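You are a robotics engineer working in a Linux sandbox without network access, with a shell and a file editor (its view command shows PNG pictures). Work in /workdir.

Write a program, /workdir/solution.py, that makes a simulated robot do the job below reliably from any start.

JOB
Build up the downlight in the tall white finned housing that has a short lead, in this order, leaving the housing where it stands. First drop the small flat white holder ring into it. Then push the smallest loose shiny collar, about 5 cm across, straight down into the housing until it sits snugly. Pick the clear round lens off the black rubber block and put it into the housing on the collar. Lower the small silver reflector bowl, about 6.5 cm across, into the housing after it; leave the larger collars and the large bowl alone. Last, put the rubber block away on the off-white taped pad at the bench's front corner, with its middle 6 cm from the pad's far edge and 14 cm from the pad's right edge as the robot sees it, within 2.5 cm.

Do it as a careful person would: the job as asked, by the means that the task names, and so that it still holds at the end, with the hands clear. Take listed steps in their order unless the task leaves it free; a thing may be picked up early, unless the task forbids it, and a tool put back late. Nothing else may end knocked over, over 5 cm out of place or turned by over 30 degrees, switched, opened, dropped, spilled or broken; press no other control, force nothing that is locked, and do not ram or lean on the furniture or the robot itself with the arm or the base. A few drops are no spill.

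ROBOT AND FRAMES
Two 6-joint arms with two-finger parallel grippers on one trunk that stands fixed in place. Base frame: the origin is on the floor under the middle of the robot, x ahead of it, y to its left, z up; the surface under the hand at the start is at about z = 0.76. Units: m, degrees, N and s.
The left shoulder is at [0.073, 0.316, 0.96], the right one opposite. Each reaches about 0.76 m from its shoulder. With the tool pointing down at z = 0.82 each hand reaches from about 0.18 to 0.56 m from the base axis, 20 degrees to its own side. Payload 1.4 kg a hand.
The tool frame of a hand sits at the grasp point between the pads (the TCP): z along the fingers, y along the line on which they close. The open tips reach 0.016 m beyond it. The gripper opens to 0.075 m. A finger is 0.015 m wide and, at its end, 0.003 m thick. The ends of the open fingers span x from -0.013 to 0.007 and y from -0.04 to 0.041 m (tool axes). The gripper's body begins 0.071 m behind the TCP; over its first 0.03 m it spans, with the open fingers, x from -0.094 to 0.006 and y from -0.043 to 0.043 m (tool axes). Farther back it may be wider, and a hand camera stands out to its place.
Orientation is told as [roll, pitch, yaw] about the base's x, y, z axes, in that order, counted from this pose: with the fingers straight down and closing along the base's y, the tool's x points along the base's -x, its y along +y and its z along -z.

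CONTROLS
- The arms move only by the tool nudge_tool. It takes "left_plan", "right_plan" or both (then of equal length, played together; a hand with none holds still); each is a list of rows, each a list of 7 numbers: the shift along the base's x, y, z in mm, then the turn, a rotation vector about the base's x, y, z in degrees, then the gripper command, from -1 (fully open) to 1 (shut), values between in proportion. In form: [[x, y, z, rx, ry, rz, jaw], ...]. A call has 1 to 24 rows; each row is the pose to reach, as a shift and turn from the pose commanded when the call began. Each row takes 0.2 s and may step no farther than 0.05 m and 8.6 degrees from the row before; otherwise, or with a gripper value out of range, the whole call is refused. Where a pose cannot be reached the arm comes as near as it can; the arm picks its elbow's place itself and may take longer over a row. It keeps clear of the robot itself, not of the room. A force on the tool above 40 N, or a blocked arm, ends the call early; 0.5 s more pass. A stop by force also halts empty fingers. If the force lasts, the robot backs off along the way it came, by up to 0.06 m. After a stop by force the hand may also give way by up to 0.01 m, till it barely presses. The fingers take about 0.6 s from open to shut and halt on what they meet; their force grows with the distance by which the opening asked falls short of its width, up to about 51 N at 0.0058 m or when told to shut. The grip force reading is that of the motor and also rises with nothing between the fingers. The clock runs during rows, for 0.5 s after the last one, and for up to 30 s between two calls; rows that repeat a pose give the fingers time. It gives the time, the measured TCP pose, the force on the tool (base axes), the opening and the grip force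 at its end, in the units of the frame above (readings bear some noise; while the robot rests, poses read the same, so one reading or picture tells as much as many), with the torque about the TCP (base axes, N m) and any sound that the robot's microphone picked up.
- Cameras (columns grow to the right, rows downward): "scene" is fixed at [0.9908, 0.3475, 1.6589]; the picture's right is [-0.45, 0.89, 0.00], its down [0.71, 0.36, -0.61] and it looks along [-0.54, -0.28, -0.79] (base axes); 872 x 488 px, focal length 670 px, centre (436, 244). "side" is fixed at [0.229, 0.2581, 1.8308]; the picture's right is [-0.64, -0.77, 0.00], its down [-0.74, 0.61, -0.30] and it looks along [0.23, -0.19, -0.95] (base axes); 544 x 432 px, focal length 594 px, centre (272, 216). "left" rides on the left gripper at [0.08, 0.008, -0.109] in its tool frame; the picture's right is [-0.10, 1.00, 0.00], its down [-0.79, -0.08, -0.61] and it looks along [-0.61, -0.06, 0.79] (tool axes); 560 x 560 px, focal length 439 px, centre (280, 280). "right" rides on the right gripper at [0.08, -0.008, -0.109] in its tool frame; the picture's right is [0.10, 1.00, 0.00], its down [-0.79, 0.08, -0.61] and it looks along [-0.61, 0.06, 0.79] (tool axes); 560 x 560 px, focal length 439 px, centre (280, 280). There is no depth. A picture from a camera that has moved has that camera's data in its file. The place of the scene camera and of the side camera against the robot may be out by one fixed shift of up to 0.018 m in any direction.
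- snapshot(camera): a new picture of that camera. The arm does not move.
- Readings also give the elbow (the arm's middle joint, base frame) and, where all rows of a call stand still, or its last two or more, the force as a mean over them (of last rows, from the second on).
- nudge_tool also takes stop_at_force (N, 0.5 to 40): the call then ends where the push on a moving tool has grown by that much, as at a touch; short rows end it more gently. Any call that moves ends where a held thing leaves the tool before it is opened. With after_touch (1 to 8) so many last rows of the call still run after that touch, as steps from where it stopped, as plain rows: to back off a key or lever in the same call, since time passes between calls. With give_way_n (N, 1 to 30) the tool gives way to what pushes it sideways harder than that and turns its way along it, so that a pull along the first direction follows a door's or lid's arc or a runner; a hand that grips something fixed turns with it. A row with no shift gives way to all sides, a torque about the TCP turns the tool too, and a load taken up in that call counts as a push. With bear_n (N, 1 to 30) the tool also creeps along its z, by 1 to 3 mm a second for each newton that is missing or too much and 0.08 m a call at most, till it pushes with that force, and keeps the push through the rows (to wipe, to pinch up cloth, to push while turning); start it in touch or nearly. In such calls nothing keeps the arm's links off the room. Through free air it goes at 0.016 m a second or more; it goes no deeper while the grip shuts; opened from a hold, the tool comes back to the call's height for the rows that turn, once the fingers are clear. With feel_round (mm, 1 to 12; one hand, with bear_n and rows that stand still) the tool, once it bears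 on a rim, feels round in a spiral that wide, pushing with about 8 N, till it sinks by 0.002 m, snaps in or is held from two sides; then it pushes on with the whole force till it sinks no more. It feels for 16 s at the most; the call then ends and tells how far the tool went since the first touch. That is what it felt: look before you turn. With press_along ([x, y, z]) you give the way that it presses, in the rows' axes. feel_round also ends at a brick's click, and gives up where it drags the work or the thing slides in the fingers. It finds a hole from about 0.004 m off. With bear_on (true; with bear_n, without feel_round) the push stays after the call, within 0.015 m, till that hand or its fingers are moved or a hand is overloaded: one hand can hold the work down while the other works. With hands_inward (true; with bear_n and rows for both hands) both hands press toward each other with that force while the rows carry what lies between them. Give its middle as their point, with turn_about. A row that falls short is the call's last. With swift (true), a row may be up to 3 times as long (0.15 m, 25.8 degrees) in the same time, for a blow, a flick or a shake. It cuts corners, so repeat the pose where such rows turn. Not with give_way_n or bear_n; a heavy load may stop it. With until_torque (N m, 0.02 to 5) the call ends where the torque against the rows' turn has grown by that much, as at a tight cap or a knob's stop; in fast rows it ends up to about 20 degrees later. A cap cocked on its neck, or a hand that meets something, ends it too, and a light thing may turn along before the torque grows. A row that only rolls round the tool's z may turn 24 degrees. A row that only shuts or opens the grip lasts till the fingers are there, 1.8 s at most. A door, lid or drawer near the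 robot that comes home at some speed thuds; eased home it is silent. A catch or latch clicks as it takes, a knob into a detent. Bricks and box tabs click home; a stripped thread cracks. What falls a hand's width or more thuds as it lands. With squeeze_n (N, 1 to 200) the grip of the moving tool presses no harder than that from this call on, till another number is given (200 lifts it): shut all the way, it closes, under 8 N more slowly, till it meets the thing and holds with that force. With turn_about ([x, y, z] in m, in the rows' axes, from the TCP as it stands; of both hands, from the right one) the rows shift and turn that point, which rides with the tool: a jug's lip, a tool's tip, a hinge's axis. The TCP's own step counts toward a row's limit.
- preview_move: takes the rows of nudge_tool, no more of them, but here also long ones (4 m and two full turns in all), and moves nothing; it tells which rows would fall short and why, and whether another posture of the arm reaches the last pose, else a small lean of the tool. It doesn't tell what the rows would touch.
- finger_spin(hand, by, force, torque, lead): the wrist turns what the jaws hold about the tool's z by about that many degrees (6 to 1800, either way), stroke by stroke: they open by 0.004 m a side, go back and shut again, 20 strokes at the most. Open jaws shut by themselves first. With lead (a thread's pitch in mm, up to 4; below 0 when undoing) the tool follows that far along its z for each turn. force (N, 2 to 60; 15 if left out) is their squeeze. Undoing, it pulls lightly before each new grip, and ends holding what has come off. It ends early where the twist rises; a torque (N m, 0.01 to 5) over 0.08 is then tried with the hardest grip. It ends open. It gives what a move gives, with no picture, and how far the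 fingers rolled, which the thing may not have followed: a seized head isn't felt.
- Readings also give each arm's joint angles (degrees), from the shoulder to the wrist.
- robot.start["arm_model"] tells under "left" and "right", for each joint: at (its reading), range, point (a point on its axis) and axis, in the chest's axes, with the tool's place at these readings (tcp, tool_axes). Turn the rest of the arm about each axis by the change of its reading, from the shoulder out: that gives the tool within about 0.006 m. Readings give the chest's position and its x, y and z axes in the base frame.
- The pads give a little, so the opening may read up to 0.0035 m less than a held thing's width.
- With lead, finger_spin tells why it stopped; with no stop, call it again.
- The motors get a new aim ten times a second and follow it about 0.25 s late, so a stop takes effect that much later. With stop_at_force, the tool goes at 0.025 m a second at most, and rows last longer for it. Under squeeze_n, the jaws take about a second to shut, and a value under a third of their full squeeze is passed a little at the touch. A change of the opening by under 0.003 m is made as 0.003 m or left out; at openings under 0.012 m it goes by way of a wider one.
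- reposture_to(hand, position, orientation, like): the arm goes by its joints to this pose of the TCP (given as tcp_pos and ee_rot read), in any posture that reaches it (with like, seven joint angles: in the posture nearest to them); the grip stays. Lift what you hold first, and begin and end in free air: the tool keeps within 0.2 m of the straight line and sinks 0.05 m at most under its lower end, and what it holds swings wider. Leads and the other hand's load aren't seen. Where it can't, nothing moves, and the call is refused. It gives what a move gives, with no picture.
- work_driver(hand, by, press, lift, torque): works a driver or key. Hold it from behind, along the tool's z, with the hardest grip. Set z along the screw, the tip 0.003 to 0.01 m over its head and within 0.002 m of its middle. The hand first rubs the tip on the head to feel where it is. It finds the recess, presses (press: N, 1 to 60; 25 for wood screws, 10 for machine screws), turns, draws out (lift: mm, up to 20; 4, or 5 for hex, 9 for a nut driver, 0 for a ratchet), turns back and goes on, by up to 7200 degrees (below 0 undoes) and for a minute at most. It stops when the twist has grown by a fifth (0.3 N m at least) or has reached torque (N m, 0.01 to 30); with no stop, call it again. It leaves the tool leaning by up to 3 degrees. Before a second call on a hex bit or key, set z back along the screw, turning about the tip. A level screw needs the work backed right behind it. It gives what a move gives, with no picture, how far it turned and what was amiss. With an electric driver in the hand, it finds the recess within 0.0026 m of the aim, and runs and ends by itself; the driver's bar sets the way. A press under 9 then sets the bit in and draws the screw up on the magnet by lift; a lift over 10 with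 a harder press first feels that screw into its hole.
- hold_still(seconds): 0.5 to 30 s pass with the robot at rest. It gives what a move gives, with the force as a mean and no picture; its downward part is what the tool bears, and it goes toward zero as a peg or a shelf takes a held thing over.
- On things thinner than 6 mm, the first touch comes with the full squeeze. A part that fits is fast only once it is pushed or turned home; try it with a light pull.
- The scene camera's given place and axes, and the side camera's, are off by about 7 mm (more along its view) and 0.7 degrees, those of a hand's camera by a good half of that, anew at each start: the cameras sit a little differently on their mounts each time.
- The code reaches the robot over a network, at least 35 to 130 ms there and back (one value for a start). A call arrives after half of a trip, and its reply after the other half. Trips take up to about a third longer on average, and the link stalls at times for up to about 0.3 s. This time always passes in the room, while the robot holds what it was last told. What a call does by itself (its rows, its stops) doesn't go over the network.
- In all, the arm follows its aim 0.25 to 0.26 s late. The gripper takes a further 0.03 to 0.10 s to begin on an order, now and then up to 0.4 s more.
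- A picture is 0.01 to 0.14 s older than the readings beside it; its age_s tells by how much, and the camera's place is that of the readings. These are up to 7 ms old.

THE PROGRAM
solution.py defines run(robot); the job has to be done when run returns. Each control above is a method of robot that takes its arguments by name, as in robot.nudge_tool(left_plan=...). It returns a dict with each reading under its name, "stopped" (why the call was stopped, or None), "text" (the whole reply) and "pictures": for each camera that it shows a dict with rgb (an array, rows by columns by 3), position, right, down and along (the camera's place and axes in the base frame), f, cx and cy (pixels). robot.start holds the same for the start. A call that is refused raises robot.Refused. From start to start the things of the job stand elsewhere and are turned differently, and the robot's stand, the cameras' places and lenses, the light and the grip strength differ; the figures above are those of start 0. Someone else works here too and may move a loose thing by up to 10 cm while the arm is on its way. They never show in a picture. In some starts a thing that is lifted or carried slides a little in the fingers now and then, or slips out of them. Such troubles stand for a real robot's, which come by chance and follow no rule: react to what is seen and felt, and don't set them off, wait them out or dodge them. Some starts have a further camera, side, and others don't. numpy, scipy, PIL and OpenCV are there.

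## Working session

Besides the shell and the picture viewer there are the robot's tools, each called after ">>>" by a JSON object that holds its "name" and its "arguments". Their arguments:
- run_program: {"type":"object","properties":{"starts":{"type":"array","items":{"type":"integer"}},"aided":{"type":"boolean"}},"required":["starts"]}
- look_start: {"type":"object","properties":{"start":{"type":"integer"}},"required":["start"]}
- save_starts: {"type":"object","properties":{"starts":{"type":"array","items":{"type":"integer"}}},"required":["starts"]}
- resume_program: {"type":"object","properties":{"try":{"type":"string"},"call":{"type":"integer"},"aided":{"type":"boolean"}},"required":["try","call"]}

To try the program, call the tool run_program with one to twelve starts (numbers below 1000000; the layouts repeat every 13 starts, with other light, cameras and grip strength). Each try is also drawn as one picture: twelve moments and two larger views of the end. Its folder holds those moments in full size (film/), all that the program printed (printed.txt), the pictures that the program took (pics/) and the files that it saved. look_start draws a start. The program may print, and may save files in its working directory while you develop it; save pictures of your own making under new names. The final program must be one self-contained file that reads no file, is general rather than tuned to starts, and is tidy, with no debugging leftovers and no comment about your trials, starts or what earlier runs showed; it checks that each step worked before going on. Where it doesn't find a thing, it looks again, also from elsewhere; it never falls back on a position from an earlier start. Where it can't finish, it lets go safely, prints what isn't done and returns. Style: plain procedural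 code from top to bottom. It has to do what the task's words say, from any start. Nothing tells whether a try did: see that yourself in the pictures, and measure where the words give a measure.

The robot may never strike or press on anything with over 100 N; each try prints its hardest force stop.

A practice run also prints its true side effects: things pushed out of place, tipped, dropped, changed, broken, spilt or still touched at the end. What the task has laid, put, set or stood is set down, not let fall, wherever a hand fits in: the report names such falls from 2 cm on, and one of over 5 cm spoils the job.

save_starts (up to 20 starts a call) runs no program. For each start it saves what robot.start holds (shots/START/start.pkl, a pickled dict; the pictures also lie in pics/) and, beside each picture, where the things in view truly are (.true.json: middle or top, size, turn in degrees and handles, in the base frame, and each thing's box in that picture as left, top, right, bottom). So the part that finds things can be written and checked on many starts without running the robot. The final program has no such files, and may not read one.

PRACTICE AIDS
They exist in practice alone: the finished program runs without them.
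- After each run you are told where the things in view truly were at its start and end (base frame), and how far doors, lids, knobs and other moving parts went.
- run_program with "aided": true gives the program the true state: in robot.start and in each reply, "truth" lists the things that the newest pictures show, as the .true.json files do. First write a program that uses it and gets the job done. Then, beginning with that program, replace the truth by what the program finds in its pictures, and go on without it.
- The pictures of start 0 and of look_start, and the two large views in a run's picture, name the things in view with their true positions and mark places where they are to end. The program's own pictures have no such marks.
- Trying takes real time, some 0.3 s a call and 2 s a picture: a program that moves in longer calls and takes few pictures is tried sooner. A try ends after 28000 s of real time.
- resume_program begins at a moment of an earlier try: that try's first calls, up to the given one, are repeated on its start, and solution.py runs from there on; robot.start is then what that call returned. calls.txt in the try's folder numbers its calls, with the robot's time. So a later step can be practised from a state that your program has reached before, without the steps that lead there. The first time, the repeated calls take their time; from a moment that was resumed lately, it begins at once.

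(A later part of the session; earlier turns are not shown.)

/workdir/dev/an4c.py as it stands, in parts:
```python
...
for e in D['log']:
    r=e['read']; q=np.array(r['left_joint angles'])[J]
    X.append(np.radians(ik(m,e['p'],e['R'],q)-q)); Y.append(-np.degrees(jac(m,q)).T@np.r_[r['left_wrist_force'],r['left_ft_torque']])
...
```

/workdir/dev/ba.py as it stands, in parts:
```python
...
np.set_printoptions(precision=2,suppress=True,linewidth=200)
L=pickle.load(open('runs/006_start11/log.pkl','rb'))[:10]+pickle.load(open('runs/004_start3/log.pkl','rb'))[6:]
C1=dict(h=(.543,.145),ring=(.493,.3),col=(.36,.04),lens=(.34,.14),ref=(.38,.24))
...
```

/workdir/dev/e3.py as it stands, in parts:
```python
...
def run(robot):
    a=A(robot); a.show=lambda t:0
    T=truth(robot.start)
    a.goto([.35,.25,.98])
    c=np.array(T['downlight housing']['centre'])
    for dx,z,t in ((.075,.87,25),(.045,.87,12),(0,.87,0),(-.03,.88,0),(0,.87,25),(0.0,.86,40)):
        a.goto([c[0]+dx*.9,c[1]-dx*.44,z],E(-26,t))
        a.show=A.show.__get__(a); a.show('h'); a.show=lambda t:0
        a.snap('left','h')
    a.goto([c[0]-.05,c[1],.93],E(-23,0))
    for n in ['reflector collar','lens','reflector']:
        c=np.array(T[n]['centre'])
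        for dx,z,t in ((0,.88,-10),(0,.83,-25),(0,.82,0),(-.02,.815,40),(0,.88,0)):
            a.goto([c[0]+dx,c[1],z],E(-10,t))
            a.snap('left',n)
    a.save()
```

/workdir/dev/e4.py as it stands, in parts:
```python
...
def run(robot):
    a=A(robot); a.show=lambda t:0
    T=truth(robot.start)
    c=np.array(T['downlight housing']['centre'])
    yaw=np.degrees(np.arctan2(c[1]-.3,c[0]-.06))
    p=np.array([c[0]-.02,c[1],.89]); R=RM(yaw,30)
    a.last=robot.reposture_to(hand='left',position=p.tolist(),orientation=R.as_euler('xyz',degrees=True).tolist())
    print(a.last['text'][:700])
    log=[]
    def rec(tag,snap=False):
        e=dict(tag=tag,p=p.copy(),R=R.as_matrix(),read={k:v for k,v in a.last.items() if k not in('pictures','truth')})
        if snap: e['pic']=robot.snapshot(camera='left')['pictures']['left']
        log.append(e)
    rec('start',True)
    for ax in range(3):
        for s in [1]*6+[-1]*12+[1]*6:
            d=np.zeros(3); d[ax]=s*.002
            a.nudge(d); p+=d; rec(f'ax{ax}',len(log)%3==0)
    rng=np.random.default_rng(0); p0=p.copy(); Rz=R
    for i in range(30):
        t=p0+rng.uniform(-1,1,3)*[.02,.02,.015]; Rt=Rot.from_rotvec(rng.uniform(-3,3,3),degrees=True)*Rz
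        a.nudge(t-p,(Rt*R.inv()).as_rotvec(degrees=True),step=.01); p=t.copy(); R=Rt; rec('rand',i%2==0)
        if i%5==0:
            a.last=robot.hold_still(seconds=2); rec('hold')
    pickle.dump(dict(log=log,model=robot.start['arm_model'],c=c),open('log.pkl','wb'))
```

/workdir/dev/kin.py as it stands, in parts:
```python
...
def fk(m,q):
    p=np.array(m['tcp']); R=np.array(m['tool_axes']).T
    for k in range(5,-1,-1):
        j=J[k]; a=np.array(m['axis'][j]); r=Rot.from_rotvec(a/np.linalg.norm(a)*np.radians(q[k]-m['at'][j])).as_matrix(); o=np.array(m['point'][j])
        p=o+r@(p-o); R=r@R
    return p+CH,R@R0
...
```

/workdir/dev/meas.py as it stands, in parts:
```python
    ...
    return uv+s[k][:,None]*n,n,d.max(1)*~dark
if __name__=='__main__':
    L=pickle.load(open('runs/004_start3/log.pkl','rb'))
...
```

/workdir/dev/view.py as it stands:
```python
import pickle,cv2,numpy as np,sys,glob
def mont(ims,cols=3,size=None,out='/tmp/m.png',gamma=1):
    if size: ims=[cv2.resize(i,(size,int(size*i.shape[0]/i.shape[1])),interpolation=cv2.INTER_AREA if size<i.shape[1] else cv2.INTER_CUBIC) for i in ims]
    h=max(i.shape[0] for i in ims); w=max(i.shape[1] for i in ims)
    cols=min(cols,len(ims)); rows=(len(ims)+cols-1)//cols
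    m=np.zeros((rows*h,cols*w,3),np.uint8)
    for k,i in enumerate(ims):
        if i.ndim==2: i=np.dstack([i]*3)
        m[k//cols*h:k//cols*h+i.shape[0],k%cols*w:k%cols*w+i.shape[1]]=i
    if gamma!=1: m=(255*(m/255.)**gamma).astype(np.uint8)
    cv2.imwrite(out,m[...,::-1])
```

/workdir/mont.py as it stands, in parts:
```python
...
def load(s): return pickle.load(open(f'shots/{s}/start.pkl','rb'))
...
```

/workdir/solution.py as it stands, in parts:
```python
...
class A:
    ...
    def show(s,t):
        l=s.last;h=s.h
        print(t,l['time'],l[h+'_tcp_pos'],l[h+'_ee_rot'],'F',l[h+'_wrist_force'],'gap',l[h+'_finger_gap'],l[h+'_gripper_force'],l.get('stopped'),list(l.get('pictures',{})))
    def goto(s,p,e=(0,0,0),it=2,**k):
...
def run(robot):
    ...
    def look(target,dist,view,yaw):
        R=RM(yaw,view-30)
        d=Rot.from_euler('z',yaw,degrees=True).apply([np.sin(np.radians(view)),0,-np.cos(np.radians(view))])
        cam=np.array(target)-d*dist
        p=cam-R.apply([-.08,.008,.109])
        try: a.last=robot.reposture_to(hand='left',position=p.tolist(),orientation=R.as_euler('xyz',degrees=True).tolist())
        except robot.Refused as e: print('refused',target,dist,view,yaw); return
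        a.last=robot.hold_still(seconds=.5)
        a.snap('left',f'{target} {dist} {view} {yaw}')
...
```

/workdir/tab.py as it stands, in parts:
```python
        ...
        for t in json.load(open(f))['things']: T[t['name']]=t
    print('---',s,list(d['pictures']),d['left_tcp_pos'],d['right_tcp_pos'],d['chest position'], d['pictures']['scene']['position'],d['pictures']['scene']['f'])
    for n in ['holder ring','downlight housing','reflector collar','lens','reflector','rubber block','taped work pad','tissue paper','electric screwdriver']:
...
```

View /tmp/m.png

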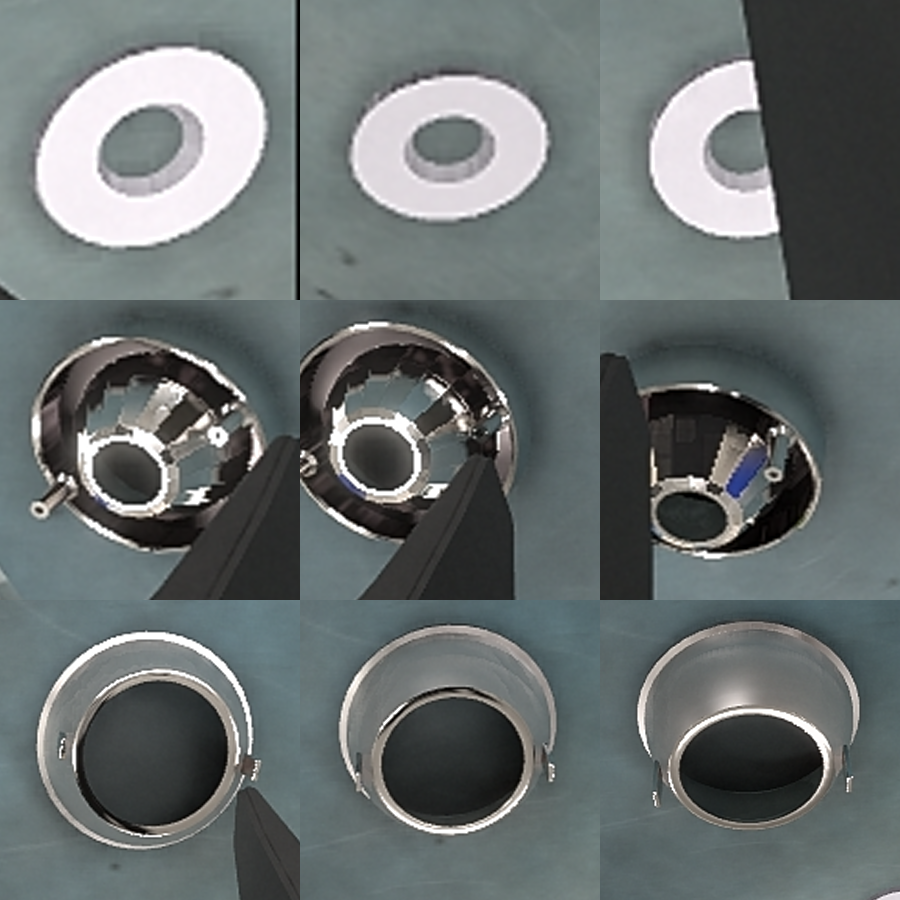

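```bash
cd /workdir; cat > dev/core.py <<'E'
import cv2
import numpy as np
from scipy.ndimage import map_coordinates
from scipy.optimize import least_squares
from scipy.spatial.transform import Rotation

BENCH = 0.76
UP = np.array([0.0, 0.0, 1.0])
TOOL_DOWN = np.diag([-1.0, 1.0, -1.0])
JOINTS = [0, 1, 3, 4, 5, 6]
TIP = np.array([-0.005, 0.0, -0.016])
FULL_GAP = 0.075
PLAY = np.array([0.2, 0.8, 0.6, 0.5, 0.3, 0.25])
SAG = np.array([0.0, -0.15, 0.0, 0.0, 0.0, 0.0])

THINGS = {
    "housing": dict(height=0.0667, circles=[(0.0461, 0.0, -1), (0.0359, 0.0, 1)], solid=None),
    "ring": dict(height=0.003, circles=[(0.019, 0.0, -1), (0.0088, 0.0, 1)], solid=None),
    "collar": dict(height=0.028, circles=[(0.0249, -0.0134, 1), (0.0077, 0.0, 1)],
                   solid=([-0.0134, 0.0], [0.019, 0.0105])),
    "lens": dict(height=0.0255, circles=[(0.0224, 0.0, -1)], solid=None),
    "reflector": dict(height=0.025, circles=[(0.0345, -0.0221, -1), (0.0213, 0.0, 1)],
                      solid=([-0.022, -0.01, 0.0], [0.0318, 0.029, 0.024])),
}


def turn(vector):
    return Rotation.from_rotvec(vector, degrees=True).as_matrix()


def turn_between(a, b):
    return Rotation.from_matrix(b @ a.T).as_rotvec(degrees=True)


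def attitude(yaw, tilt):
    return turn([0, 0, yaw]) @ turn([0, -tilt, 0])


def new_arm(robot, side):
    arm = dict(robot=robot, side=side, model=robot.start["arm_model"][side], reply=robot.start,
               chest=np.array(robot.start["chest position"]), lean=np.eye(3), mount=np.zeros(3),
               gap=FULL_GAP, aim=None)
    arm["shoulder"] = arm["chest"] + arm["model"]["point"][0]
    return arm


def reading(arm, name):
    return np.array(arm["reply"][arm["side"] + "_" + name], float)


def read_pose(arm):
    return reading(arm, "tcp_pos"), Rotation.from_euler("xyz", reading(arm, "ee_rot"), degrees=True).as_matrix()


def tip_pose(arm):
    position, rotation = read_pose(arm)
    rotation = arm["lean"] @ rotation
    return position + rotation @ TIP, rotation


def forward(arm, angles):
    model = arm["model"]
    rotation, shift, axes, points = np.eye(3), arm["chest"].copy(), [], []
    for angle, j in zip(angles, JOINTS):
        axis = np.array(model["axis"][j]) / np.linalg.norm(model["axis"][j])
        point = np.array(model["point"][j])
        axes.append(rotation @ axis)
        points.append(rotation @ point + shift)
        rotation = rotation @ cv2.Rodrigues(axis * np.radians(angle - model["at"][j]))[0]
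        shift = points[-1] - rotation @ point
    position = rotation @ model["tcp"] + shift
    jacobian = np.vstack([np.cross(axes, position - np.array(points)).T, np.array(axes).T])
    return position, rotation @ np.array(model["tool_axes"]).T @ TOOL_DOWN, jacobian


def inverse(arm, position, rotation, angles):
    angles = np.array(angles, float)
    limits = np.array(arm["model"]["range"])[JOINTS] + [1.5, -1.5]
    limits[2, 0] = 22.0
    for _ in range(40):
        at, facing, jacobian = forward(arm, angles)
        error = np.r_[position - at, 0.2 * np.radians(turn_between(facing, rotation))]
        if np.linalg.norm(error) < 1e-5:
            break
        jacobian[3:] *= 0.2
        step = np.degrees(np.linalg.solve(jacobian.T @ jacobian + 1e-6 * np.eye(6), jacobian.T @ error))
        angles = np.clip(angles + step * min(1.0, 12 / np.abs(step).max()), *limits.T)
    return angles, np.linalg.norm(error)


def joint_angles(arm):
    rounded = reading(arm, "joint angles")[JOINTS]
    at, facing, jacobian = forward(arm, rounded)
    position, rotation = read_pose(arm)
    error = np.r_[(position - at) / 1e-4, np.radians(turn_between(facing, rotation)) / 6e-4]
    jacobian = np.radians(jacobian) / np.repeat([1e-4, 6e-4], 3)[:, None]
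    return rounded + np.linalg.solve(jacobian.T @ jacobian + np.eye(6) / 0.04 ** 2, jacobian.T @ error)


def solve_tip(arm, tip, rotation, angles):
    return inverse(arm, tip - rotation @ TIP, arm["lean"].T @ rotation, angles)


def jaw_value(gap):
    return float(np.clip(1 - 2 * gap / FULL_GAP, -1, 1))


def anchor(arm):
    position, rotation = read_pose(arm)
    angles = reading(arm, "joint angles")
    arm["reply"] = arm["robot"].reposture_to(hand=arm["side"], position=position.tolist(),
                                             orientation=reading(arm, "ee_rot").tolist(), like=angles.tolist())
    arm["aim"] = inverse(arm, position, rotation, angles[JOINTS])[0]


def play_rows(arm, path, **options):
    """Sends joint-space waypoints as rows. Returns False when the call was stopped."""
    while len(path):
        origin, facing, _ = forward(arm, arm["aim"])
        rows = []
        for angles in path[:24]:
            position, rotation, _ = forward(arm, angles)
            rows.append([*map(float, (position - origin) * 1000), *map(float, turn_between(facing, rotation)),
                         jaw_value(arm["gap"])])
        arm["reply"] = arm["robot"].nudge_tool(**{arm["side"] + "_plan": rows}, **options)
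        if arm["reply"]["stopped"]:
            print("STOP", arm["reply"]["stopped"])
            arm["aim"] = joint_angles(arm)
            return False
        arm["aim"], path = path[len(rows) - 1], path[24:]
    return True


def glide(arm, tip, rotation=None, step=0.025, **options):
    start, facing = tip_pose(arm)
    rotation = facing if rotation is None else rotation
    swing = turn_between(facing, rotation)
    count = int(max(np.linalg.norm(tip - start) / step, np.linalg.norm(swing) / 5)) + 1
    shares = np.arange(1, count + 1) / count
    if step > 0.008:
        shares = np.r_[shares[:-1], 1 - 0.4 / count, 1 - 0.12 / count, 1]
    angles = joint_angles(arm)
    lead, path = np.clip(arm["aim"] - angles - SAG, -1.3 * PLAY, 1.3 * PLAY), []
    for share in shares:
        wanted = solve_tip(arm, start + share * (tip - start), turn(share * swing) @ facing, angles)[0]
        change = wanted - angles
        full = np.sign(change) * np.maximum(PLAY, lead * np.sign(change))
        lead = lead + (full - lead) * np.clip(np.abs(change) / 0.06, 0, 1)
        angles = wanted
        path.append(wanted + lead + SAG)
    return play_rows(arm, path, **options)


def settle(arm, tip, rotation, within=0.0006, tries=6):
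    for _ in range(tries):
        miss = tip - tip_pose(arm)[0]
        if np.linalg.norm(miss) < within:
            break
        angles = joint_angles(arm)
        jacobian = np.radians(forward(arm, angles)[2])
        lead = arm["aim"] - angles - SAG
        error = np.r_[miss, 0.02 * np.radians(turn_between(tip_pose(arm)[1], rotation))]
        jacobian[3:] *= 0.02
        change = np.linalg.solve(jacobian.T @ jacobian + 4e-7 * np.eye(6), jacobian.T @ error)
        full = np.sign(change) * np.maximum(0.85 * PLAY, lead * np.sign(change))
        lead = lead + (full - lead) * np.clip(np.abs(change) / 0.04, 0, 1)
        if not play_rows(arm, [angles + change + lead + SAG]):
            break
    return np.linalg.norm(tip - tip_pose(arm)[0])


def set_gap(arm, gap, rows=2, **options):
    arm["gap"] = gap
    play_rows(arm, [arm["aim"]] * rows, **options)
    return float(reading(arm, "finger_gap"))


def project(view, points):
    local = (points - view["position"]) @ view["axes"].T
    return view["centre"] + view["f"] * local[..., :2] / np.maximum(local[..., 2:], 1e-3)


def as_view(picture):
    rgb = np.asarray(picture["rgb"], np.float32)
    return dict(rgb=rgb, grey=cv2.GaussianBlur(rgb.mean(2), (0, 0), 0.8), f=picture["f"],
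                centre=np.array([picture["cx"], picture["cy"]]) - 0.5, position=np.array(picture["position"], float),
                axes=np.array([picture["right"], picture["down"], picture["along"]], float),
                free=np.ones(rgb.shape[:2], np.uint8))


def cover(view, points, margin=5):
    hull = cv2.convexHull(np.clip(project(view, points), -3000, 3000).astype(np.int32))
    cv2.fillConvexPoly(view["free"], hull, 0)
    cv2.polylines(view["free"], [hull], True, 0, 2 * margin)


FINGER = [(0.016, 0.001, 0.0025), (-0.006, -0.021, 0.007), (-0.024, -0.039, 0.015), (-0.052, -0.075, 0.029)]


def hand_view(arm, picture=None):
    if picture is None:
        arm["reply"] = arm["robot"].snapshot(camera=arm["side"])
        picture = arm["reply"]["pictures"][arm["side"]]
    view = as_view(picture)
    position, rotation = read_pose(arm)
    tool = arm["lean"] @ rotation @ TOOL_DOWN
    view["position"] = position + arm["lean"] @ (view["position"] - position) + tool @ arm["mount"]
    view["axes"] = view["axes"] @ arm["lean"].T
    view.update(tcp=position, tool=tool, half=float(reading(arm, "finger_gap")) / 2)
    for side in (-1, 1):
        for pair in zip(FINGER, FINGER[1:]):
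            corners = [(x, side * (view["half"] + y), z) for z, back, thick in pair for x in (back, 0.007)
                       for y in (0, thick)]
            cover(view, position + np.array(corners) @ tool.T)
    body = [(x, y, z) for x in (-0.094, 0.007) for y in (-0.07, 0.07) for z in (-0.052, -0.1)]
    cover(view, position + np.array(body) @ tool.T)
    return view


def sample(image, pixels):
    return map_coordinates(image, [pixels[..., 1], pixels[..., 0]], order=1, mode="constant")


def normals(view, points, tangents, outward):
    pixels = project(view, points)
    along = project(view, points + 1e-4 * tangents) - pixels
    across = np.stack([along[:, 1], -along[:, 0]], 1) / np.linalg.norm(along, axis=1)[:, None]
    side = np.sum(across * (project(view, points + 1e-4 * outward) - pixels), 1)
    return pixels, across * np.sign(side)[:, None]


def nearest_edges(view, pixels, across, polarity, reach):
    """Looks along each normal for the step in brightness nearest to the expected place."""
    offsets = np.arange(-reach - 0.75, reach + 0.8, 0.25)
    profile = sample(view["grey"], pixels[:, None] + offsets[:, None] * across[:, None])
    slope = (profile[:, 4:] - profile[:, :-4]) * polarity[:, None]
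    offsets = offsets[2:-2]
    best = np.argmax((np.sqrt(np.maximum(slope, 0)) * np.exp(-0.5 * (offsets / reach) ** 2))[:, 1:-1], 1) + 1
    before, peak, after = (slope[np.arange(len(best)), best + k] for k in (-1, 0, 1))
    fine = np.clip(0.5 * (before - after) / np.minimum(before - 2 * peak + after, -1e-6), -2, 2)
    return pixels + (offsets[best] + 0.25 * fine)[:, None] * across, peak


def fit_edges(view, model, guess, spread, reaches):
    """Fits the parameters of model(parameters) -> points, tangents, outward, polarity, seen to the picture."""
    values = np.array(guess, float)
    for reach in reaches:
        points, tangents, outward, polarity, seen = model(values)
        pixels, across = normals(view, points, tangents, outward)
        seen = seen & (sample(view["free"], pixels) > 0)
        edges, strength = nearest_edges(view, pixels, across, polarity, reach)
        weight = seen * np.clip(strength / 6 - 0.2, 0, 1)

        def misses(v):
            return np.sum((project(view, model(v, True)) - edges) * across, 1)

        scale = max(0.35, reach / 5)
        for _ in range(4):
            miss = misses(values)
            slopes = np.array([misses(values + 0.01 * d) - miss for d in np.diag(spread)]).T / 0.01
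            robust = weight / (1 + (miss / scale) ** 2) / (3 * scale) ** 2
            step = np.linalg.solve(slopes.T @ (slopes * robust[:, None]) + np.eye(len(values)),
                                   -slopes.T @ (robust * miss) - (values - guess) / spread)
            values = values + step * spread
    good = seen & (strength > 3) & (np.abs(misses(values)) < 1.0)
    return values, good.sum() / max(seen.sum(), 0.3 * len(seen))


def calibrate_mount(arm, view):
    """Finds where the hand's camera sits from the outline of the open fingers."""
    outline = []
    for side in (-1, 1):
        corners = np.array([(-0.019, 0, -0.004), (0.001, 0, 0.016), (0.007, 0, 0.016), (0.007, 0.0025, 0.016),
                            (0.007, 0.0066, -0.004)])
        corners = (corners + [0, view["half"], 0]) * [1, side, 1]
        for a, b, out, count in zip(corners, corners[1:], [(0, -side, 0), (0, -side, 0), (0, 0, 1), (0, side, 0)],
                                    (14, 3, 3, 14)):
            outline += [(a + (b - a) * (k + 0.5) / count, b - a, out) for k in range(count)]
    points, tangents, outward = (np.array(column) @ view["tool"].T for column in zip(*outline))
    tangents /= np.linalg.norm(tangents, axis=1)[:, None]
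    ones = np.ones(len(points))

    def model(shift, bare=False):
        moved = view["tcp"] + points - view["tool"] @ shift
        return moved if bare else (moved, tangents, outward, ones, ones > 0)

    view = dict(view, free=np.ones_like(view["free"]))
    across = normals(view, *model(np.zeros(3))[:3])[1]
    grid = np.mgrid[-12:12.1:1, -12:12.1:1, -12:12.1:3].reshape(3, -1).T * 1e-3 @ view["axes"]
    pixels = project(view, view["tcp"] + points - grid[:, None])
    inside, outside = sample(view["grey"], pixels - 2.5 * across), sample(view["grey"], pixels + 2.5 * across)
    score = np.clip((outside - inside) / (outside + inside + 1), -0.15, 0.15).mean(1)
    shift, quality = fit_edges(view, model, view["tool"].T @ grid[np.argmax(score)], np.full(3, 0.01), (4, 3, 2))
    if quality > 0.6:
        arm["mount"] = arm["mount"] + shift
    return quality


def ring_of(count):
    angles = np.arange(count) * 2 * np.pi / count
    return np.stack([np.cos(angles), np.sin(angles), 0 * angles], 1)


def fit_thing(view, name, centre, tilt=(0, 0), spread=(0.02, 3.0), reaches=(8, 6, 4, 3, 2, 2)):
    """Fits the circles of a round thing. Returns the middle of its top, its tilt and the share of edge found."""
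    thing, spokes = THINGS[name], ring_of(72)
    local = np.vstack([radius * spokes + height * UP for radius, height, _ in thing["circles"]])
    outward = np.vstack([spokes] * len(thing["circles"]))
    polarity = np.repeat([c[2] for c in thing["circles"]], len(spokes))

    def model(values, bare=False):
        rotation = cv2.Rodrigues(np.radians([values[3], values[4], 0]))[0]
        points = values[:3] + local @ rotation.T
        if bare:
            return points
        seen = np.ones(len(local), bool)
        if thing["solid"]:
            rays = (view["position"] - points) @ rotation
            for height, radius in zip(*thing["solid"]):
                passing = local + rays * ((height - local[:, 2]) / rays[:, 2])[:, None]
                seen &= (height <= local[:, 2]) | (np.hypot(*passing.T[:2]) > radius + 0.001)
        return points, np.cross(UP, outward) @ rotation.T, outward @ rotation.T, polarity, seen

    values, quality = fit_edges(view, model, np.r_[centre, tilt], np.repeat(spread, (3, 2)), reaches)
    return values[:3], values[3:], quality


def top_view(view, image, low, size, height, cell):
    x, y = np.mgrid[:size[0], :size[1]] * cell
    pixels = project(view, np.stack([x + low[0], y + low[1], np.full(x.shape, height)], -1)).astype(np.float32)
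    return cv2.remap(image, pixels[..., 0], pixels[..., 1], cv2.INTER_LINEAR)


def near_search(view, name, centre, span=0.03):
    """Best match of the thing's circles round a guess, in the picture's plane and in depth."""
    thing, spokes = THINGS[name], ring_of(32)
    local = np.vstack([radius * spokes + height * UP for radius, height, _ in thing["circles"]])
    outward = np.vstack([spokes] * len(thing["circles"]))
    polarity = np.repeat([c[2] for c in thing["circles"]], len(spokes))
    across = normals(view, centre + local, np.cross(UP, outward), outward)[1]
    ray = (centre - view["position"]) / np.linalg.norm(centre - view["position"])
    side = np.arange(-span, span + 1e-6, 0.0012)
    grid = np.stack(np.meshgrid(side, side, np.arange(-2, 3) * 0.008), -1).reshape(-1, 3) @ np.vstack([view["axes"][:2], ray])
    pixels = project(view, centre + local + grid[:, None])
    step = 0.0012 * view["f"] / np.linalg.norm(centre - view["position"]) * across
    inside, outside = sample(view["grey"], pixels - step), sample(view["grey"], pixels + step)
    score = (np.clip((outside - inside) * polarity / (outside + inside + 1), -0.12, 0.12)
             * sample(view["free"], pixels)).mean(1)
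    return centre + grid[np.argmax(score)]


def straighten(arm, tilt):
    arm["lean"] = turn([-tilt[0], -tilt[1], 0]) @ arm["lean"]


def bearing(arm, point):
    return np.degrees(np.arctan2(point[1] - arm["shoulder"][1], point[0] - arm["shoulder"][0]))
E
cat > dev/dbg.py <<'E'
import pickle
np.set_printoptions(precision=1,suppress=True,linewidth=200)
LOG=[]
def truth(o): return {x['name']:x for x in o['truth']}
NM=dict(housing='downlight housing',ring='holder ring',collar='reflector collar',lens='lens',reflector='reflector',block='rubber block')
def tell(arm,*names):
    o=arm['robot'].snapshot(camera='side'); T=truth(o); T.update(truth(arm['robot'].snapshot(camera=arm['side'])))
    for n in names:
        t=T.get(NM[n]); print('  TRUE',n,t and (t['centre'],t.get('tilt'),t.get('foot_top_z'),t.get('yaw')))
def keep(arm,tag,view=None):
    view=view or hand_view(arm)
    LOG.append(dict(tag=tag,view={k:(v.astype('u1') if k=='rgb' else v) for k,v in view.items() if k!='grey'}))
    pickle.dump(LOG,open('log.pkl','wb'))
    return view
def see(arm,name,guess,span=.03,lean=True):
    view=keep(arm,name)
    c,t,q=fit_thing(view,name,near_search(view,name,guess,span))
    LOG[-1].update(name=name,c=c,t=t)
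    if lean and q>.4:
        straighten(arm,t); c=view['tcp']+turn([-t[0],-t[1],0])@(c-view['tcp'])
    print('see',name,c*1e3,t,round(q,2),'rel',(c-tip_pose(arm)[0])*1e3)
    return c
def go(arm,tip,R,step=.025,within=.0006):
    glide(arm,tip,R,step); e=(tip-tip_pose(arm)[0])*1e3; t0=arm['reply']['time']
    m=settle(arm,tip,R,within); print('  go',e,'->',(tip-tip_pose(arm)[0])*1e3,round(arm['reply']['time']-t0,1))
E
cat > dev/e6.py <<'E'
def run(robot):
    arm=new_arm(robot,'left'); T=truth(robot.start)
    P={n:np.r_[T[NM[n]]['centre'][:2],BENCH+THINGS[n]['height']] for n in THINGS}
    anchor(arm); tau=27
    def RR(n): return attitude(bearing(arm,P[n]),tau)
    def above(n,h=.9): glide(arm,np.r_[P[n][:2],h],RR(n),step=.035)
    above('housing',.87)
    print(calibrate_mount(arm,keep(arm,'cal')),arm['mount']*1e3)
    H=see(arm,'housing',P['housing'])
    go(arm,H+.02*UP,RR('housing')); H=see(arm,'housing',H,.01)
    above('housing',.87)
    for n,depth,gap0,gap1 in (('ring',.004,.05,0),('collar',.006,0,.012),('lens',.004,.058,0),('reflector',.008,.02,.04)):
        print('=====',n)
        set_gap(arm,.075 if gap0>.03 else gap0)
        above(n,.87); go(arm,P[n]+.035*UP,RR(n),within=.003)
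        c=see(arm,n,P[n]); set_gap(arm,gap0)
        go(arm,c+.012*UP,RR(n)); c=see(arm,n,c,.008)
        go(arm,c-depth*UP,RR(n),step=.004,within=.001 if n!='ring' else .01)
        keep(arm,n+' down')
        print('gap',set_gap(arm,gap1,rows=6,squeeze_n=12),reading(arm,'gripper_force'))
        keep(arm,n+' grip')
        glide(arm,tip_pose(arm)[0]+.03*UP,step=.005)
        print('gap',reading(arm,'finger_gap'),reading(arm,'gripper_force')); tell(arm,n)
        held=see(arm,n,tip_pose(arm)[0]+depth*UP,.006,lean=False)
        glide(arm,tip_pose(arm)[0]-.03*UP,step=.005)
        set_gap(arm,gap0,rows=4); above(n,.87); tell(arm,n)
E
cat dev/core.py dev/dbg.py dev/e6.py > solution.py
```

```text
(no output)
```

>>> {"name": "run_program", "arguments": {"starts": [11], "aided": true}}

```text
start 11: the program crashed; ended at 4 s after 3 calls; force stops 0; side effects: none; picture: runs/007_start11/film.png
truly, at the start (base frame, m): holder ring middle [0.493, 0.3, 0.762], turned -178.0 degrees; downlight housing middle [0.543, 0.145, 0.794], turned 35.0 degrees; reflector collar middle [0.36, 0.04, 0.774], turned -90.0 degrees; first housing mouth top [0.543, 0.145, 0.775], turned 43.0 degrees; lens middle [0.34, 0.14, 0.785], turned -90.0 degrees; reflector middle [0.38, 0.24, 0.776], turned -90.0 degrees; rubber block middle [0.34, 0.14, 0.772], turned -90.0 degrees; taped work pad top [0.334, -0.182, 0.762], turned -90.0 degrees; right driver bit middle [0.325, -0.305, 0.917], turned to -0.0 degrees (shut 0.0, open 360.0); tape roll middle [0.449, -0.368, 0.786], turned -90.0 degrees; right torque collar middle [0.325, -0.305, 0.971], turned to 60.0 degrees (shut 0.0, open 200.0); right start lever middle [0.338, -0.326, 1.057], turned to -0.0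 degrees (shut 0.0, open 4.0); LED test bulb middle [0.367, -0.501, 0.69], turned 0.0 degrees; rail light plug middle [0.504, -0.511, 0.701], turned 180.0 degrees; electric screwdriver middle [0.326, -0.305, 1.085], turned -60.0 degrees; tissue paper middle [0.264, -0.215, 0.762], its own corners [[0.224, -0.196, 0.762], [0.245, -0.255, 0.762], [0.303, -0.233, 0.762], [0.282, -0.175, 0.762]], 100% lying open
truly, at the end (base frame, m): holder ring middle [0.493, 0.3, 0.762], turned -178.0 degrees; downlight housing middle [0.543, 0.145, 0.794], turned 35.0 degrees; reflector collar middle [0.36, 0.04, 0.774], turned -90.0 degrees; first housing mouth top [0.543, 0.145, 0.775], turned 43.0 degrees; reflector middle [0.38, 0.24, 0.776], turned -90.0 degrees; rubber block middle [0.34, 0.14, 0.772], turned -90.0 degrees; taped work pad top [0.334, -0.182, 0.762], turned -90.0 degrees; right driver bit middle [0.325, -0.305, 0.917], turned to -0.0 degrees (shut 0.0, open 360.0); downlight lead middle [0.569, 0.103, 0.764]; tape roll middle [0.449, -0.368, 0.786], turned -90.0 degrees; right torque collar middle [0.325, -0.305, 0.971], turned to 60.0 degrees (shut 0.0, open 200.0); lead connector middle [0.575, 0.064, 0.763], turned 5.0 degrees; right start lever middle [0.338, -0.326, 1.057], turned to -0.0 degrees (shut 0.0, open 4.0); LED test bulb middle [0.367, -0.501, 0.69], turned 0.0 degrees; rail light plug middle [0.504, -0.511, 0.701], turned 180.0 degrees; electric screwdriver middle [0.326, -0.305, 1.085], turned -60.0 degrees
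truly, parts that move: right driver bit turns from 0 (shut) to 360 (open) degrees: -0 at the start, -0 to -0 on the way, -0 at the end; right torque collar turns from 0 (shut) to 200 (open) degrees: 60 at the start, 60 to 60 on the way, 60 at the end; right start lever turns from 0 (shut) to 4 (open) degrees: -0 at the start, -0 to -0 on the way, -0 at the end
Traceback (most recent call last):
  File "solution.py", line 390, in run
    print(calibrate_mount(arm,keep(arm,'cal')),arm['mount']*1e3)
                              ~~~~^^^^^^^^^^^
  File "solution.py", line 368, in keep
    view=view or hand_view(arm)
                 ~~~~~~~~~^^^^^
  File "solution.py", line 205, in hand_view
    position, rotation = read_pose(arm)
                         ~~~~~~~~~^^^^^
  File "solution.py", line 52, in read_pose
    return reading(arm, "tcp_pos"), Rotation.from_euler("xyz", reading(arm, "ee_rot"), degrees=True).as_matrix()
           ~~~~~~~^^^^^^^^^^^^^^^^
  File "solution.py", line 48, in reading
    return np.array(arm["reply"][arm["side"] + "_" + name], float)
                    ~~~~~~~~~~~~^^^^^^^^^^^^^^^^^^^^^^^^^^
KeyError: 'left_tcp_pos'
```

```bash
cd /workdir; python3 - <<'E'
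s=open('dev/core.py').read()
s=s.replace('''    arm["shoulder"] = arm["chest"] + arm["model"]["point"][0]
''','''    arm["shoulder"] = arm["chest"] + arm["model"]["point"][0]
    view, (position, rotation) = as_view(robot.start["pictures"][side]), read_pose(arm)
    arm["camera"] = view["axes"] @ (position - view["position"]), view["axes"] @ rotation
''')
s=s.replace('''def hand_view(arm, picture=None):
    if picture is None:
        arm["reply"] = arm["robot"].snapshot(camera=arm["side"])
        picture = arm["reply"]["pictures"][arm["side"]]
    view = as_view(picture)
    position, rotation = read_pose(arm)
''','''def hand_view(arm):
    view = as_view(arm["robot"].snapshot(camera=arm["side"])["pictures"][arm["side"]])
    position, rotation = view["position"] + view["axes"].T @ arm["camera"][0], view["axes"].T @ arm["camera"][1]
''')
open('dev/core.py','w').write(s)
E
cat dev/core.py dev/dbg.py dev/e6.py > solution.py
```

```text
(no output)
```

>>> {"name": "run_program", "arguments": {"starts": [11], "aided": true}}

```text
start 11: the program ran to its end; ended at 130 s after 126 calls; force stops 0; side effects: none; picture: runs/008_start11/film.png
truly, at the start (base frame, m): holder ring middle [0.493, 0.3, 0.762], turned -178.0 degrees; downlight housing middle [0.543, 0.145, 0.794], turned 35.0 degrees; reflector collar middle [0.36, 0.04, 0.774], turned -90.0 degrees; first housing mouth top [0.543, 0.145, 0.775], turned 43.0 degrees; lens middle [0.34, 0.14, 0.785], turned -90.0 degrees; reflector middle [0.38, 0.24, 0.776], turned -90.0 degrees; rubber block middle [0.34, 0.14, 0.772], turned -90.0 degrees; taped work pad top [0.334, -0.182, 0.762], turned -90.0 degrees; right driver bit middle [0.325, -0.305, 0.917], turned to -0.0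 degrees (shut 0.0, open 360.0); tape roll middle [0.449, -0.368, 0.786], turned -90.0 degrees; right torque collar middle [0.325, -0.305, 0.971], turned to 60.0 degrees (shut 0.0, open 200.0); right start lever middle [0.338, -0.326, 1.057], turned to -0.0 degrees (shut 0.0, open 4.0); LED test bulb middle [0.367, -0.501, 0.69], turned 0.0 degrees; rail light plug middle [0.504, -0.511, 0.701], turned 180.0 degrees; electric screwdriver middle [0.326, -0.305, 1.085], turned -60.0 degrees; tissue paper middle [0.264, -0.215, 0.762], its own corners [[0.224, -0.196, 0.762], [0.245, -0.255, 0.762], [0.303, -0.233, 0.762], [0.282, -0.175, 0.762]], 100% lying open
truly, at the end (base frame, m): holder ring middle [0.546, 0.261, 0.762], turned -172.0 degrees; downlight housing middle [0.543, 0.145, 0.794], turned 35.0 degrees; reflector collar middle [0.36, 0.039, 0.774], turned -90.0 degrees; first housing mouth top [0.543, 0.145, 0.775], turned 43.0 degrees; lens middle [0.34, 0.142, 0.785], turned -90.0 degrees; reflector middle [0.381, 0.24, 0.776], turned -90.0 degrees; rubber block middle [0.34, 0.14, 0.772], turned -90.0 degrees; taped work pad top [0.334, -0.182, 0.762], turned -90.0 degrees; right driver bit middle [0.325, -0.305, 0.917], turned to -0.0 degrees (shut 0.0, open 360.0); tape roll middle [0.449, -0.368, 0.786], turned -90.0 degrees; right torque collar middle [0.325, -0.305, 0.971], turned to 60.0 degrees (shut 0.0, open 200.0); tissue paper middle [0.31, 0.356, 0.762], its own corners [[0.301, 0.353, 0.764], [0.306, 0.347, 0.76], [0.319, 0.359, 0.76], [0.313, 0.365, 0.76]], 100% lying open; right start lever middle [0.338, -0.326, 1.057], turned to -0.0 degrees (shut 0.0, open 4.0); LED test bulb middle [0.367, -0.501, 0.69], turned 0.0 degrees; rail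 light plug middle [0.504, -0.511, 0.701], turned 180.0 degrees; electric screwdriver middle [0.326, -0.305, 1.085], turned -60.0 degrees
truly, parts that move: right driver bit turns from 0 (shut) to 360 (open) degrees: -0 at the start, -0 to -0 on the way, -0 at the end; right torque collar turns from 0 (shut) to 200 (open) degrees: 60 at the start, 60 to 60 on the way, 60 at the end; right start lever turns from 0 (shut) to 4 (open) degrees: -0 at the start, -0 to -0 on the way, -0 at the end
0.7352941176470589 [-3.3  3.1  9.7]
see housing [542.9 134.7 839.6] [-1.  -6.6] 0.98 rel [ -2.8 -10.1 -32.5]
  go [ 1.2 -0.4  0.8] -> [-1.5  0.6  0. ] 4.8
see housing [542.2 134.8 841.7] [ 0.  -0.2] 0.97 rel [ -2.1   0.7 -17.9]
===== ring
  go [1.6 1.1 0.5] -> [1.6 1.1 0.5] 0.0
see ring [512.  269.2 775.8] [0.2 0.5] 0.11 rel [ 20.6 -29.6 -21.7]
  go [-0.1 -0.4  0.3] -> [-0.1 -0.4  0.3] 0.0
see ring [523.5 265.9 771.1] [0.1 0.2] 0.12 rel [ 11.4  -3.7 -16.4]
  go [ 1.5  0.1 -6.2] -> [ 1.5  0.1 -6.2] 0.0
gap 0.0 12.4
gap 0.0 13.0
  TRUE ring ([0.546, 0.261, 0.762], 0, [0.76, 0.763], -172.0)
see ring [519.6 264.3 812.7] [ 0.2 -0.1] 0.09 rel [-13.2  -0.3   5.3]
  TRUE ring ([0.546, 0.261, 0.762], 0, [0.76, 0.763], -172.0)
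===== collar
  go [2.2 1.2 2.7] -> [ 0.1 -0.7  1.2] 0.8
see collar [354.9  22.5 804.2] [-2.6  1.1] 0.93 rel [ -5.3 -19.  -17.5]
  go [-2.4  1.8 -0.7] -> [ 0.4 -1.3  0.9] 4.8
see collar [353.9  21.  803.5] [-0.3  0.1] 0.95 rel [ -0.6  -2.9 -11.8]
  go [ 1.  -1.7 -4.6] -> [ 0.2 -1.1 -1.8] 4.8
gap 0.012 0.1
gap 0.012 0.0
  TRUE collar ([0.36, 0.039, 0.774], 0, [0.76, 0.788], -90.0)
see collar [360.1  21.9 833. ] [2.5 0.7] 0.16 rel [-0.6  6.6  0.6]
  TRUE collar ([0.36, 0.039, 0.774], 0, [0.76, 0.788], -90.0)
===== lens
  go [ 1.9 -2.1  2.8] -> [-0.4  0.8 -1.9] 0.8
see lens [337.5 128.4 800.3] [-0.1 -1.5] 0.89 rel [ -2.4 -10.8 -22.1]
  go [ 1.9 -1.5  1.8] -> [ 3.5 -3.   3.5] 4.8
see lens [336.6 126.9 800.1] [-0.   0.2] 0.83 rel [ 2.5 -4.5 -8.7]
  go [ 3.1 -1.4  3.4] -> [ 0.5 -0.6  0.6] 2.4
gap 0.0435 9.2
gap 0.0435 9.2
  TRUE lens ([0.342, 0.141, 0.817], 0, [0.816, 0.819], -90.0)
see lens [338.6 127.9 833.9] [ 0.3 -1.5] 0.94 rel [-2.8  2.   3.5]
  TRUE lens ([0.34, 0.142, 0.785], 0, [0.784, 0.787], -90.0)
===== reflector
  go [ 1.5 -0.3  2.3] -> [ 1.5 -0.3  2.3] 0.0
see reflector [379.  236.4 799.2] [4.4 0.2] 0.99 rel [  0.4  -2.6 -18.6]
  go [-1.7  1.  -0.8] -> [2.4 0.8 1.2] 4.9
see reflector [378.8 233.5 799.1] [-0.5  0.2] 0.99 rel [  2.2  -2.2 -10.9]
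  go [3.7 0.7 2.7] -> [-0.   0.4  0.1] 3.2
gap 0.0328 0.0
gap 0.0328 0.1
  TRUE reflector ([0.383, 0.239, 0.809], 2, [0.792, 0.827], -90.0)
see reflector [381.9 232.7 833.4] [1.5 0.1] 0.95 rel [-0.7  0.   8.1]
  TRUE reflector ([0.381, 0.24, 0.776], 0, [0.76, 0.793], -90.0)
```

```bash
cd /workdir; cat > dev/show.py <<'E'
import sys; sys.path.insert(0,'dev')
from view import *
from core import *
def draw(l,crop=(120,400,130,430),K=1.5):
    v=l['view']; im=cv2.resize(v['rgb'],None,fx=K,fy=K,interpolation=cv2.INTER_CUBIC)
    im=(255*(im/255.)**.8).astype('u1')
    if 'c' in l:
        R=turn([*l['t'],0])
        for r,h,_ in THINGS[l['name']]['circles']:
            for u in (project(v,l['c']+(r*ring_of(36)+h*UP)@R.T)+.5)*K: cv2.circle(im,(int(u[0]),int(u[1])),1,(255,0,0),-1)
    if crop: im=im[int(crop[0]*K):int(crop[1]*K),int(crop[2]*K):int(crop[3]*K)].copy()
    cv2.putText(im,l['tag'],(4,14),0,.5,(255,255,0),1)
    return im
if __name__=='__main__':
    L=pickle.load(open(glob.glob(f'runs/{sys.argv[1]}*')[0]+'/log.pkl','rb'))
    if len(sys.argv)==2: print([(i,l['tag']) for i,l in enumerate(L)])
    else:
        idx=eval(sys.argv[2]); kw=eval(sys.argv[3]) if len(sys.argv)>3 else {}
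        cols=kw.pop('cols',3)
        mont([draw(L[i],**kw) for i in idx],cols=cols)
E
python3 dev/show.py 008; python3 dev/show.py 008 "[9,10,11,16,20,22]" "dict(K=1.3)"
```

```text
[(0, 'cal'), (1, 'housing'), (2, 'housing'), (3, 'ring'), (4, 'ring'), (5, 'ring down'), (6, 'ring grip'), (7, 'ring'), (8, 'collar'), (9, 'collar'), (10, 'collar down'), (11, 'collar grip'), (12, 'collar'), (13, 'lens'), (14, 'lens'), (15, 'lens down'), (16, 'lens grip'), (17, 'lens'), (18, 'reflector'), (19, 'reflector'), (20, 'reflector down'), (21, 'reflector grip'), (22, 'reflector')]
```

View /tmp/m.png

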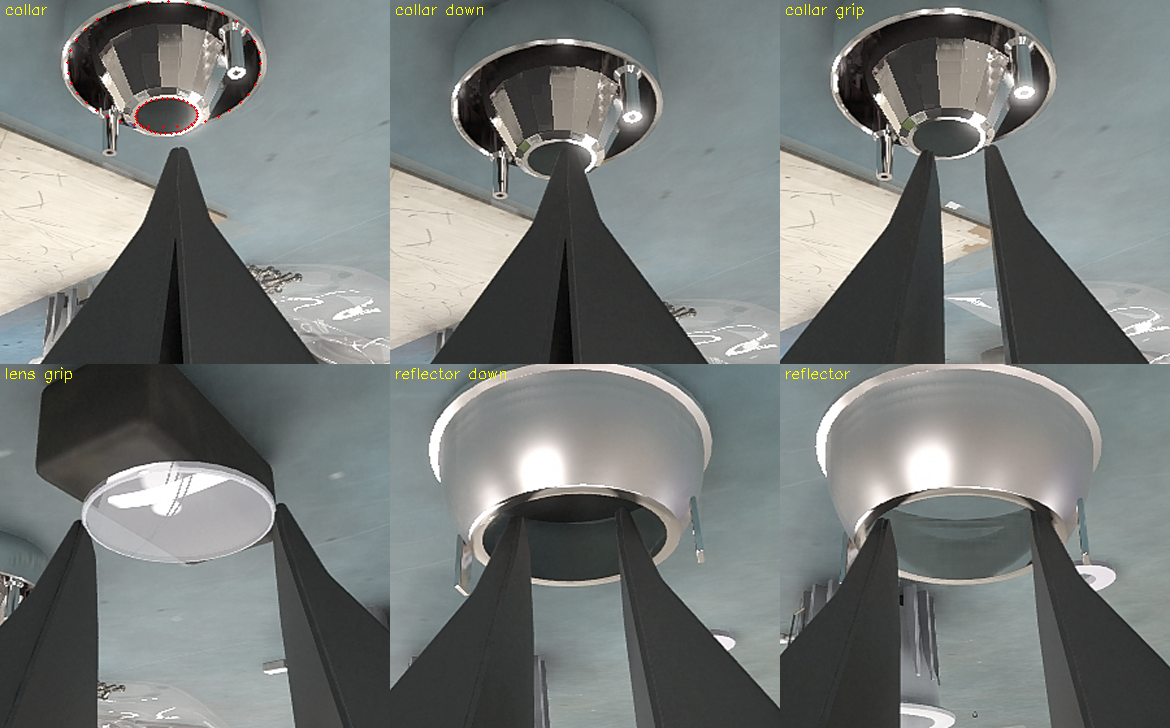

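```bash
cd /workdir; cat > dev/e7.py <<'E'
def run(robot):
    arm=new_arm(robot,'left'); anchor(arm); rng=np.random.default_rng(1); out=[]
    np.set_printoptions(precision=2)
    for r,z,t in ((.33,.88,25),(.45,.87,25),(.57,.87,32)):
        yaw=-12
        p=arm['shoulder']+[r*np.cos(np.radians(yaw)),r*np.sin(np.radians(yaw)),0]; p[2]=z; R=attitude(yaw,t)
        glide(arm,p,R); q0=solve_tip(arm,p,R,joint_angles(arm))[0]
        for s in (1,-1,1,-1):
            sg=np.array([1,1,-1,1,1,1])*s
            play_rows(arm,[arm['aim']+(q0+sg*2-arm['aim'])*k/4 for k in range(1,5)])
            a=arm['aim']-joint_angles(arm); b=[]
            for k in range(2):
                play_rows(arm,[arm['aim']+sg*.15]); b.append(arm['aim']-joint_angles(arm))
            out.append(('ramp',r,s,a,b))
        for amp,n,rep in ((2.0,12,1),(2.0,20,1),(1.4,10,2)):
            for k in range(3):
                q=q0+rng.uniform(-1,1,6)
                sg=np.array([1,1,-1,1,1,1])
                rows=[q+sg*PLAY*amp*(1-i/n)*(-1)**i for i in range(n) for _ in range(rep)]+[q]
                play_rows(arm,[q]+rows)
                m=joint_angles(arm); out.append(('dith',r,(amp,n,rep),q-m,(forward(arm,q)[0]-forward(arm,m)[0])*1e3))
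    pickle.dump(out,open('out.pkl','wb'))
E
cat dev/core.py dev/dbg.py dev/e7.py > solution.py
```

```text
(no output)
```

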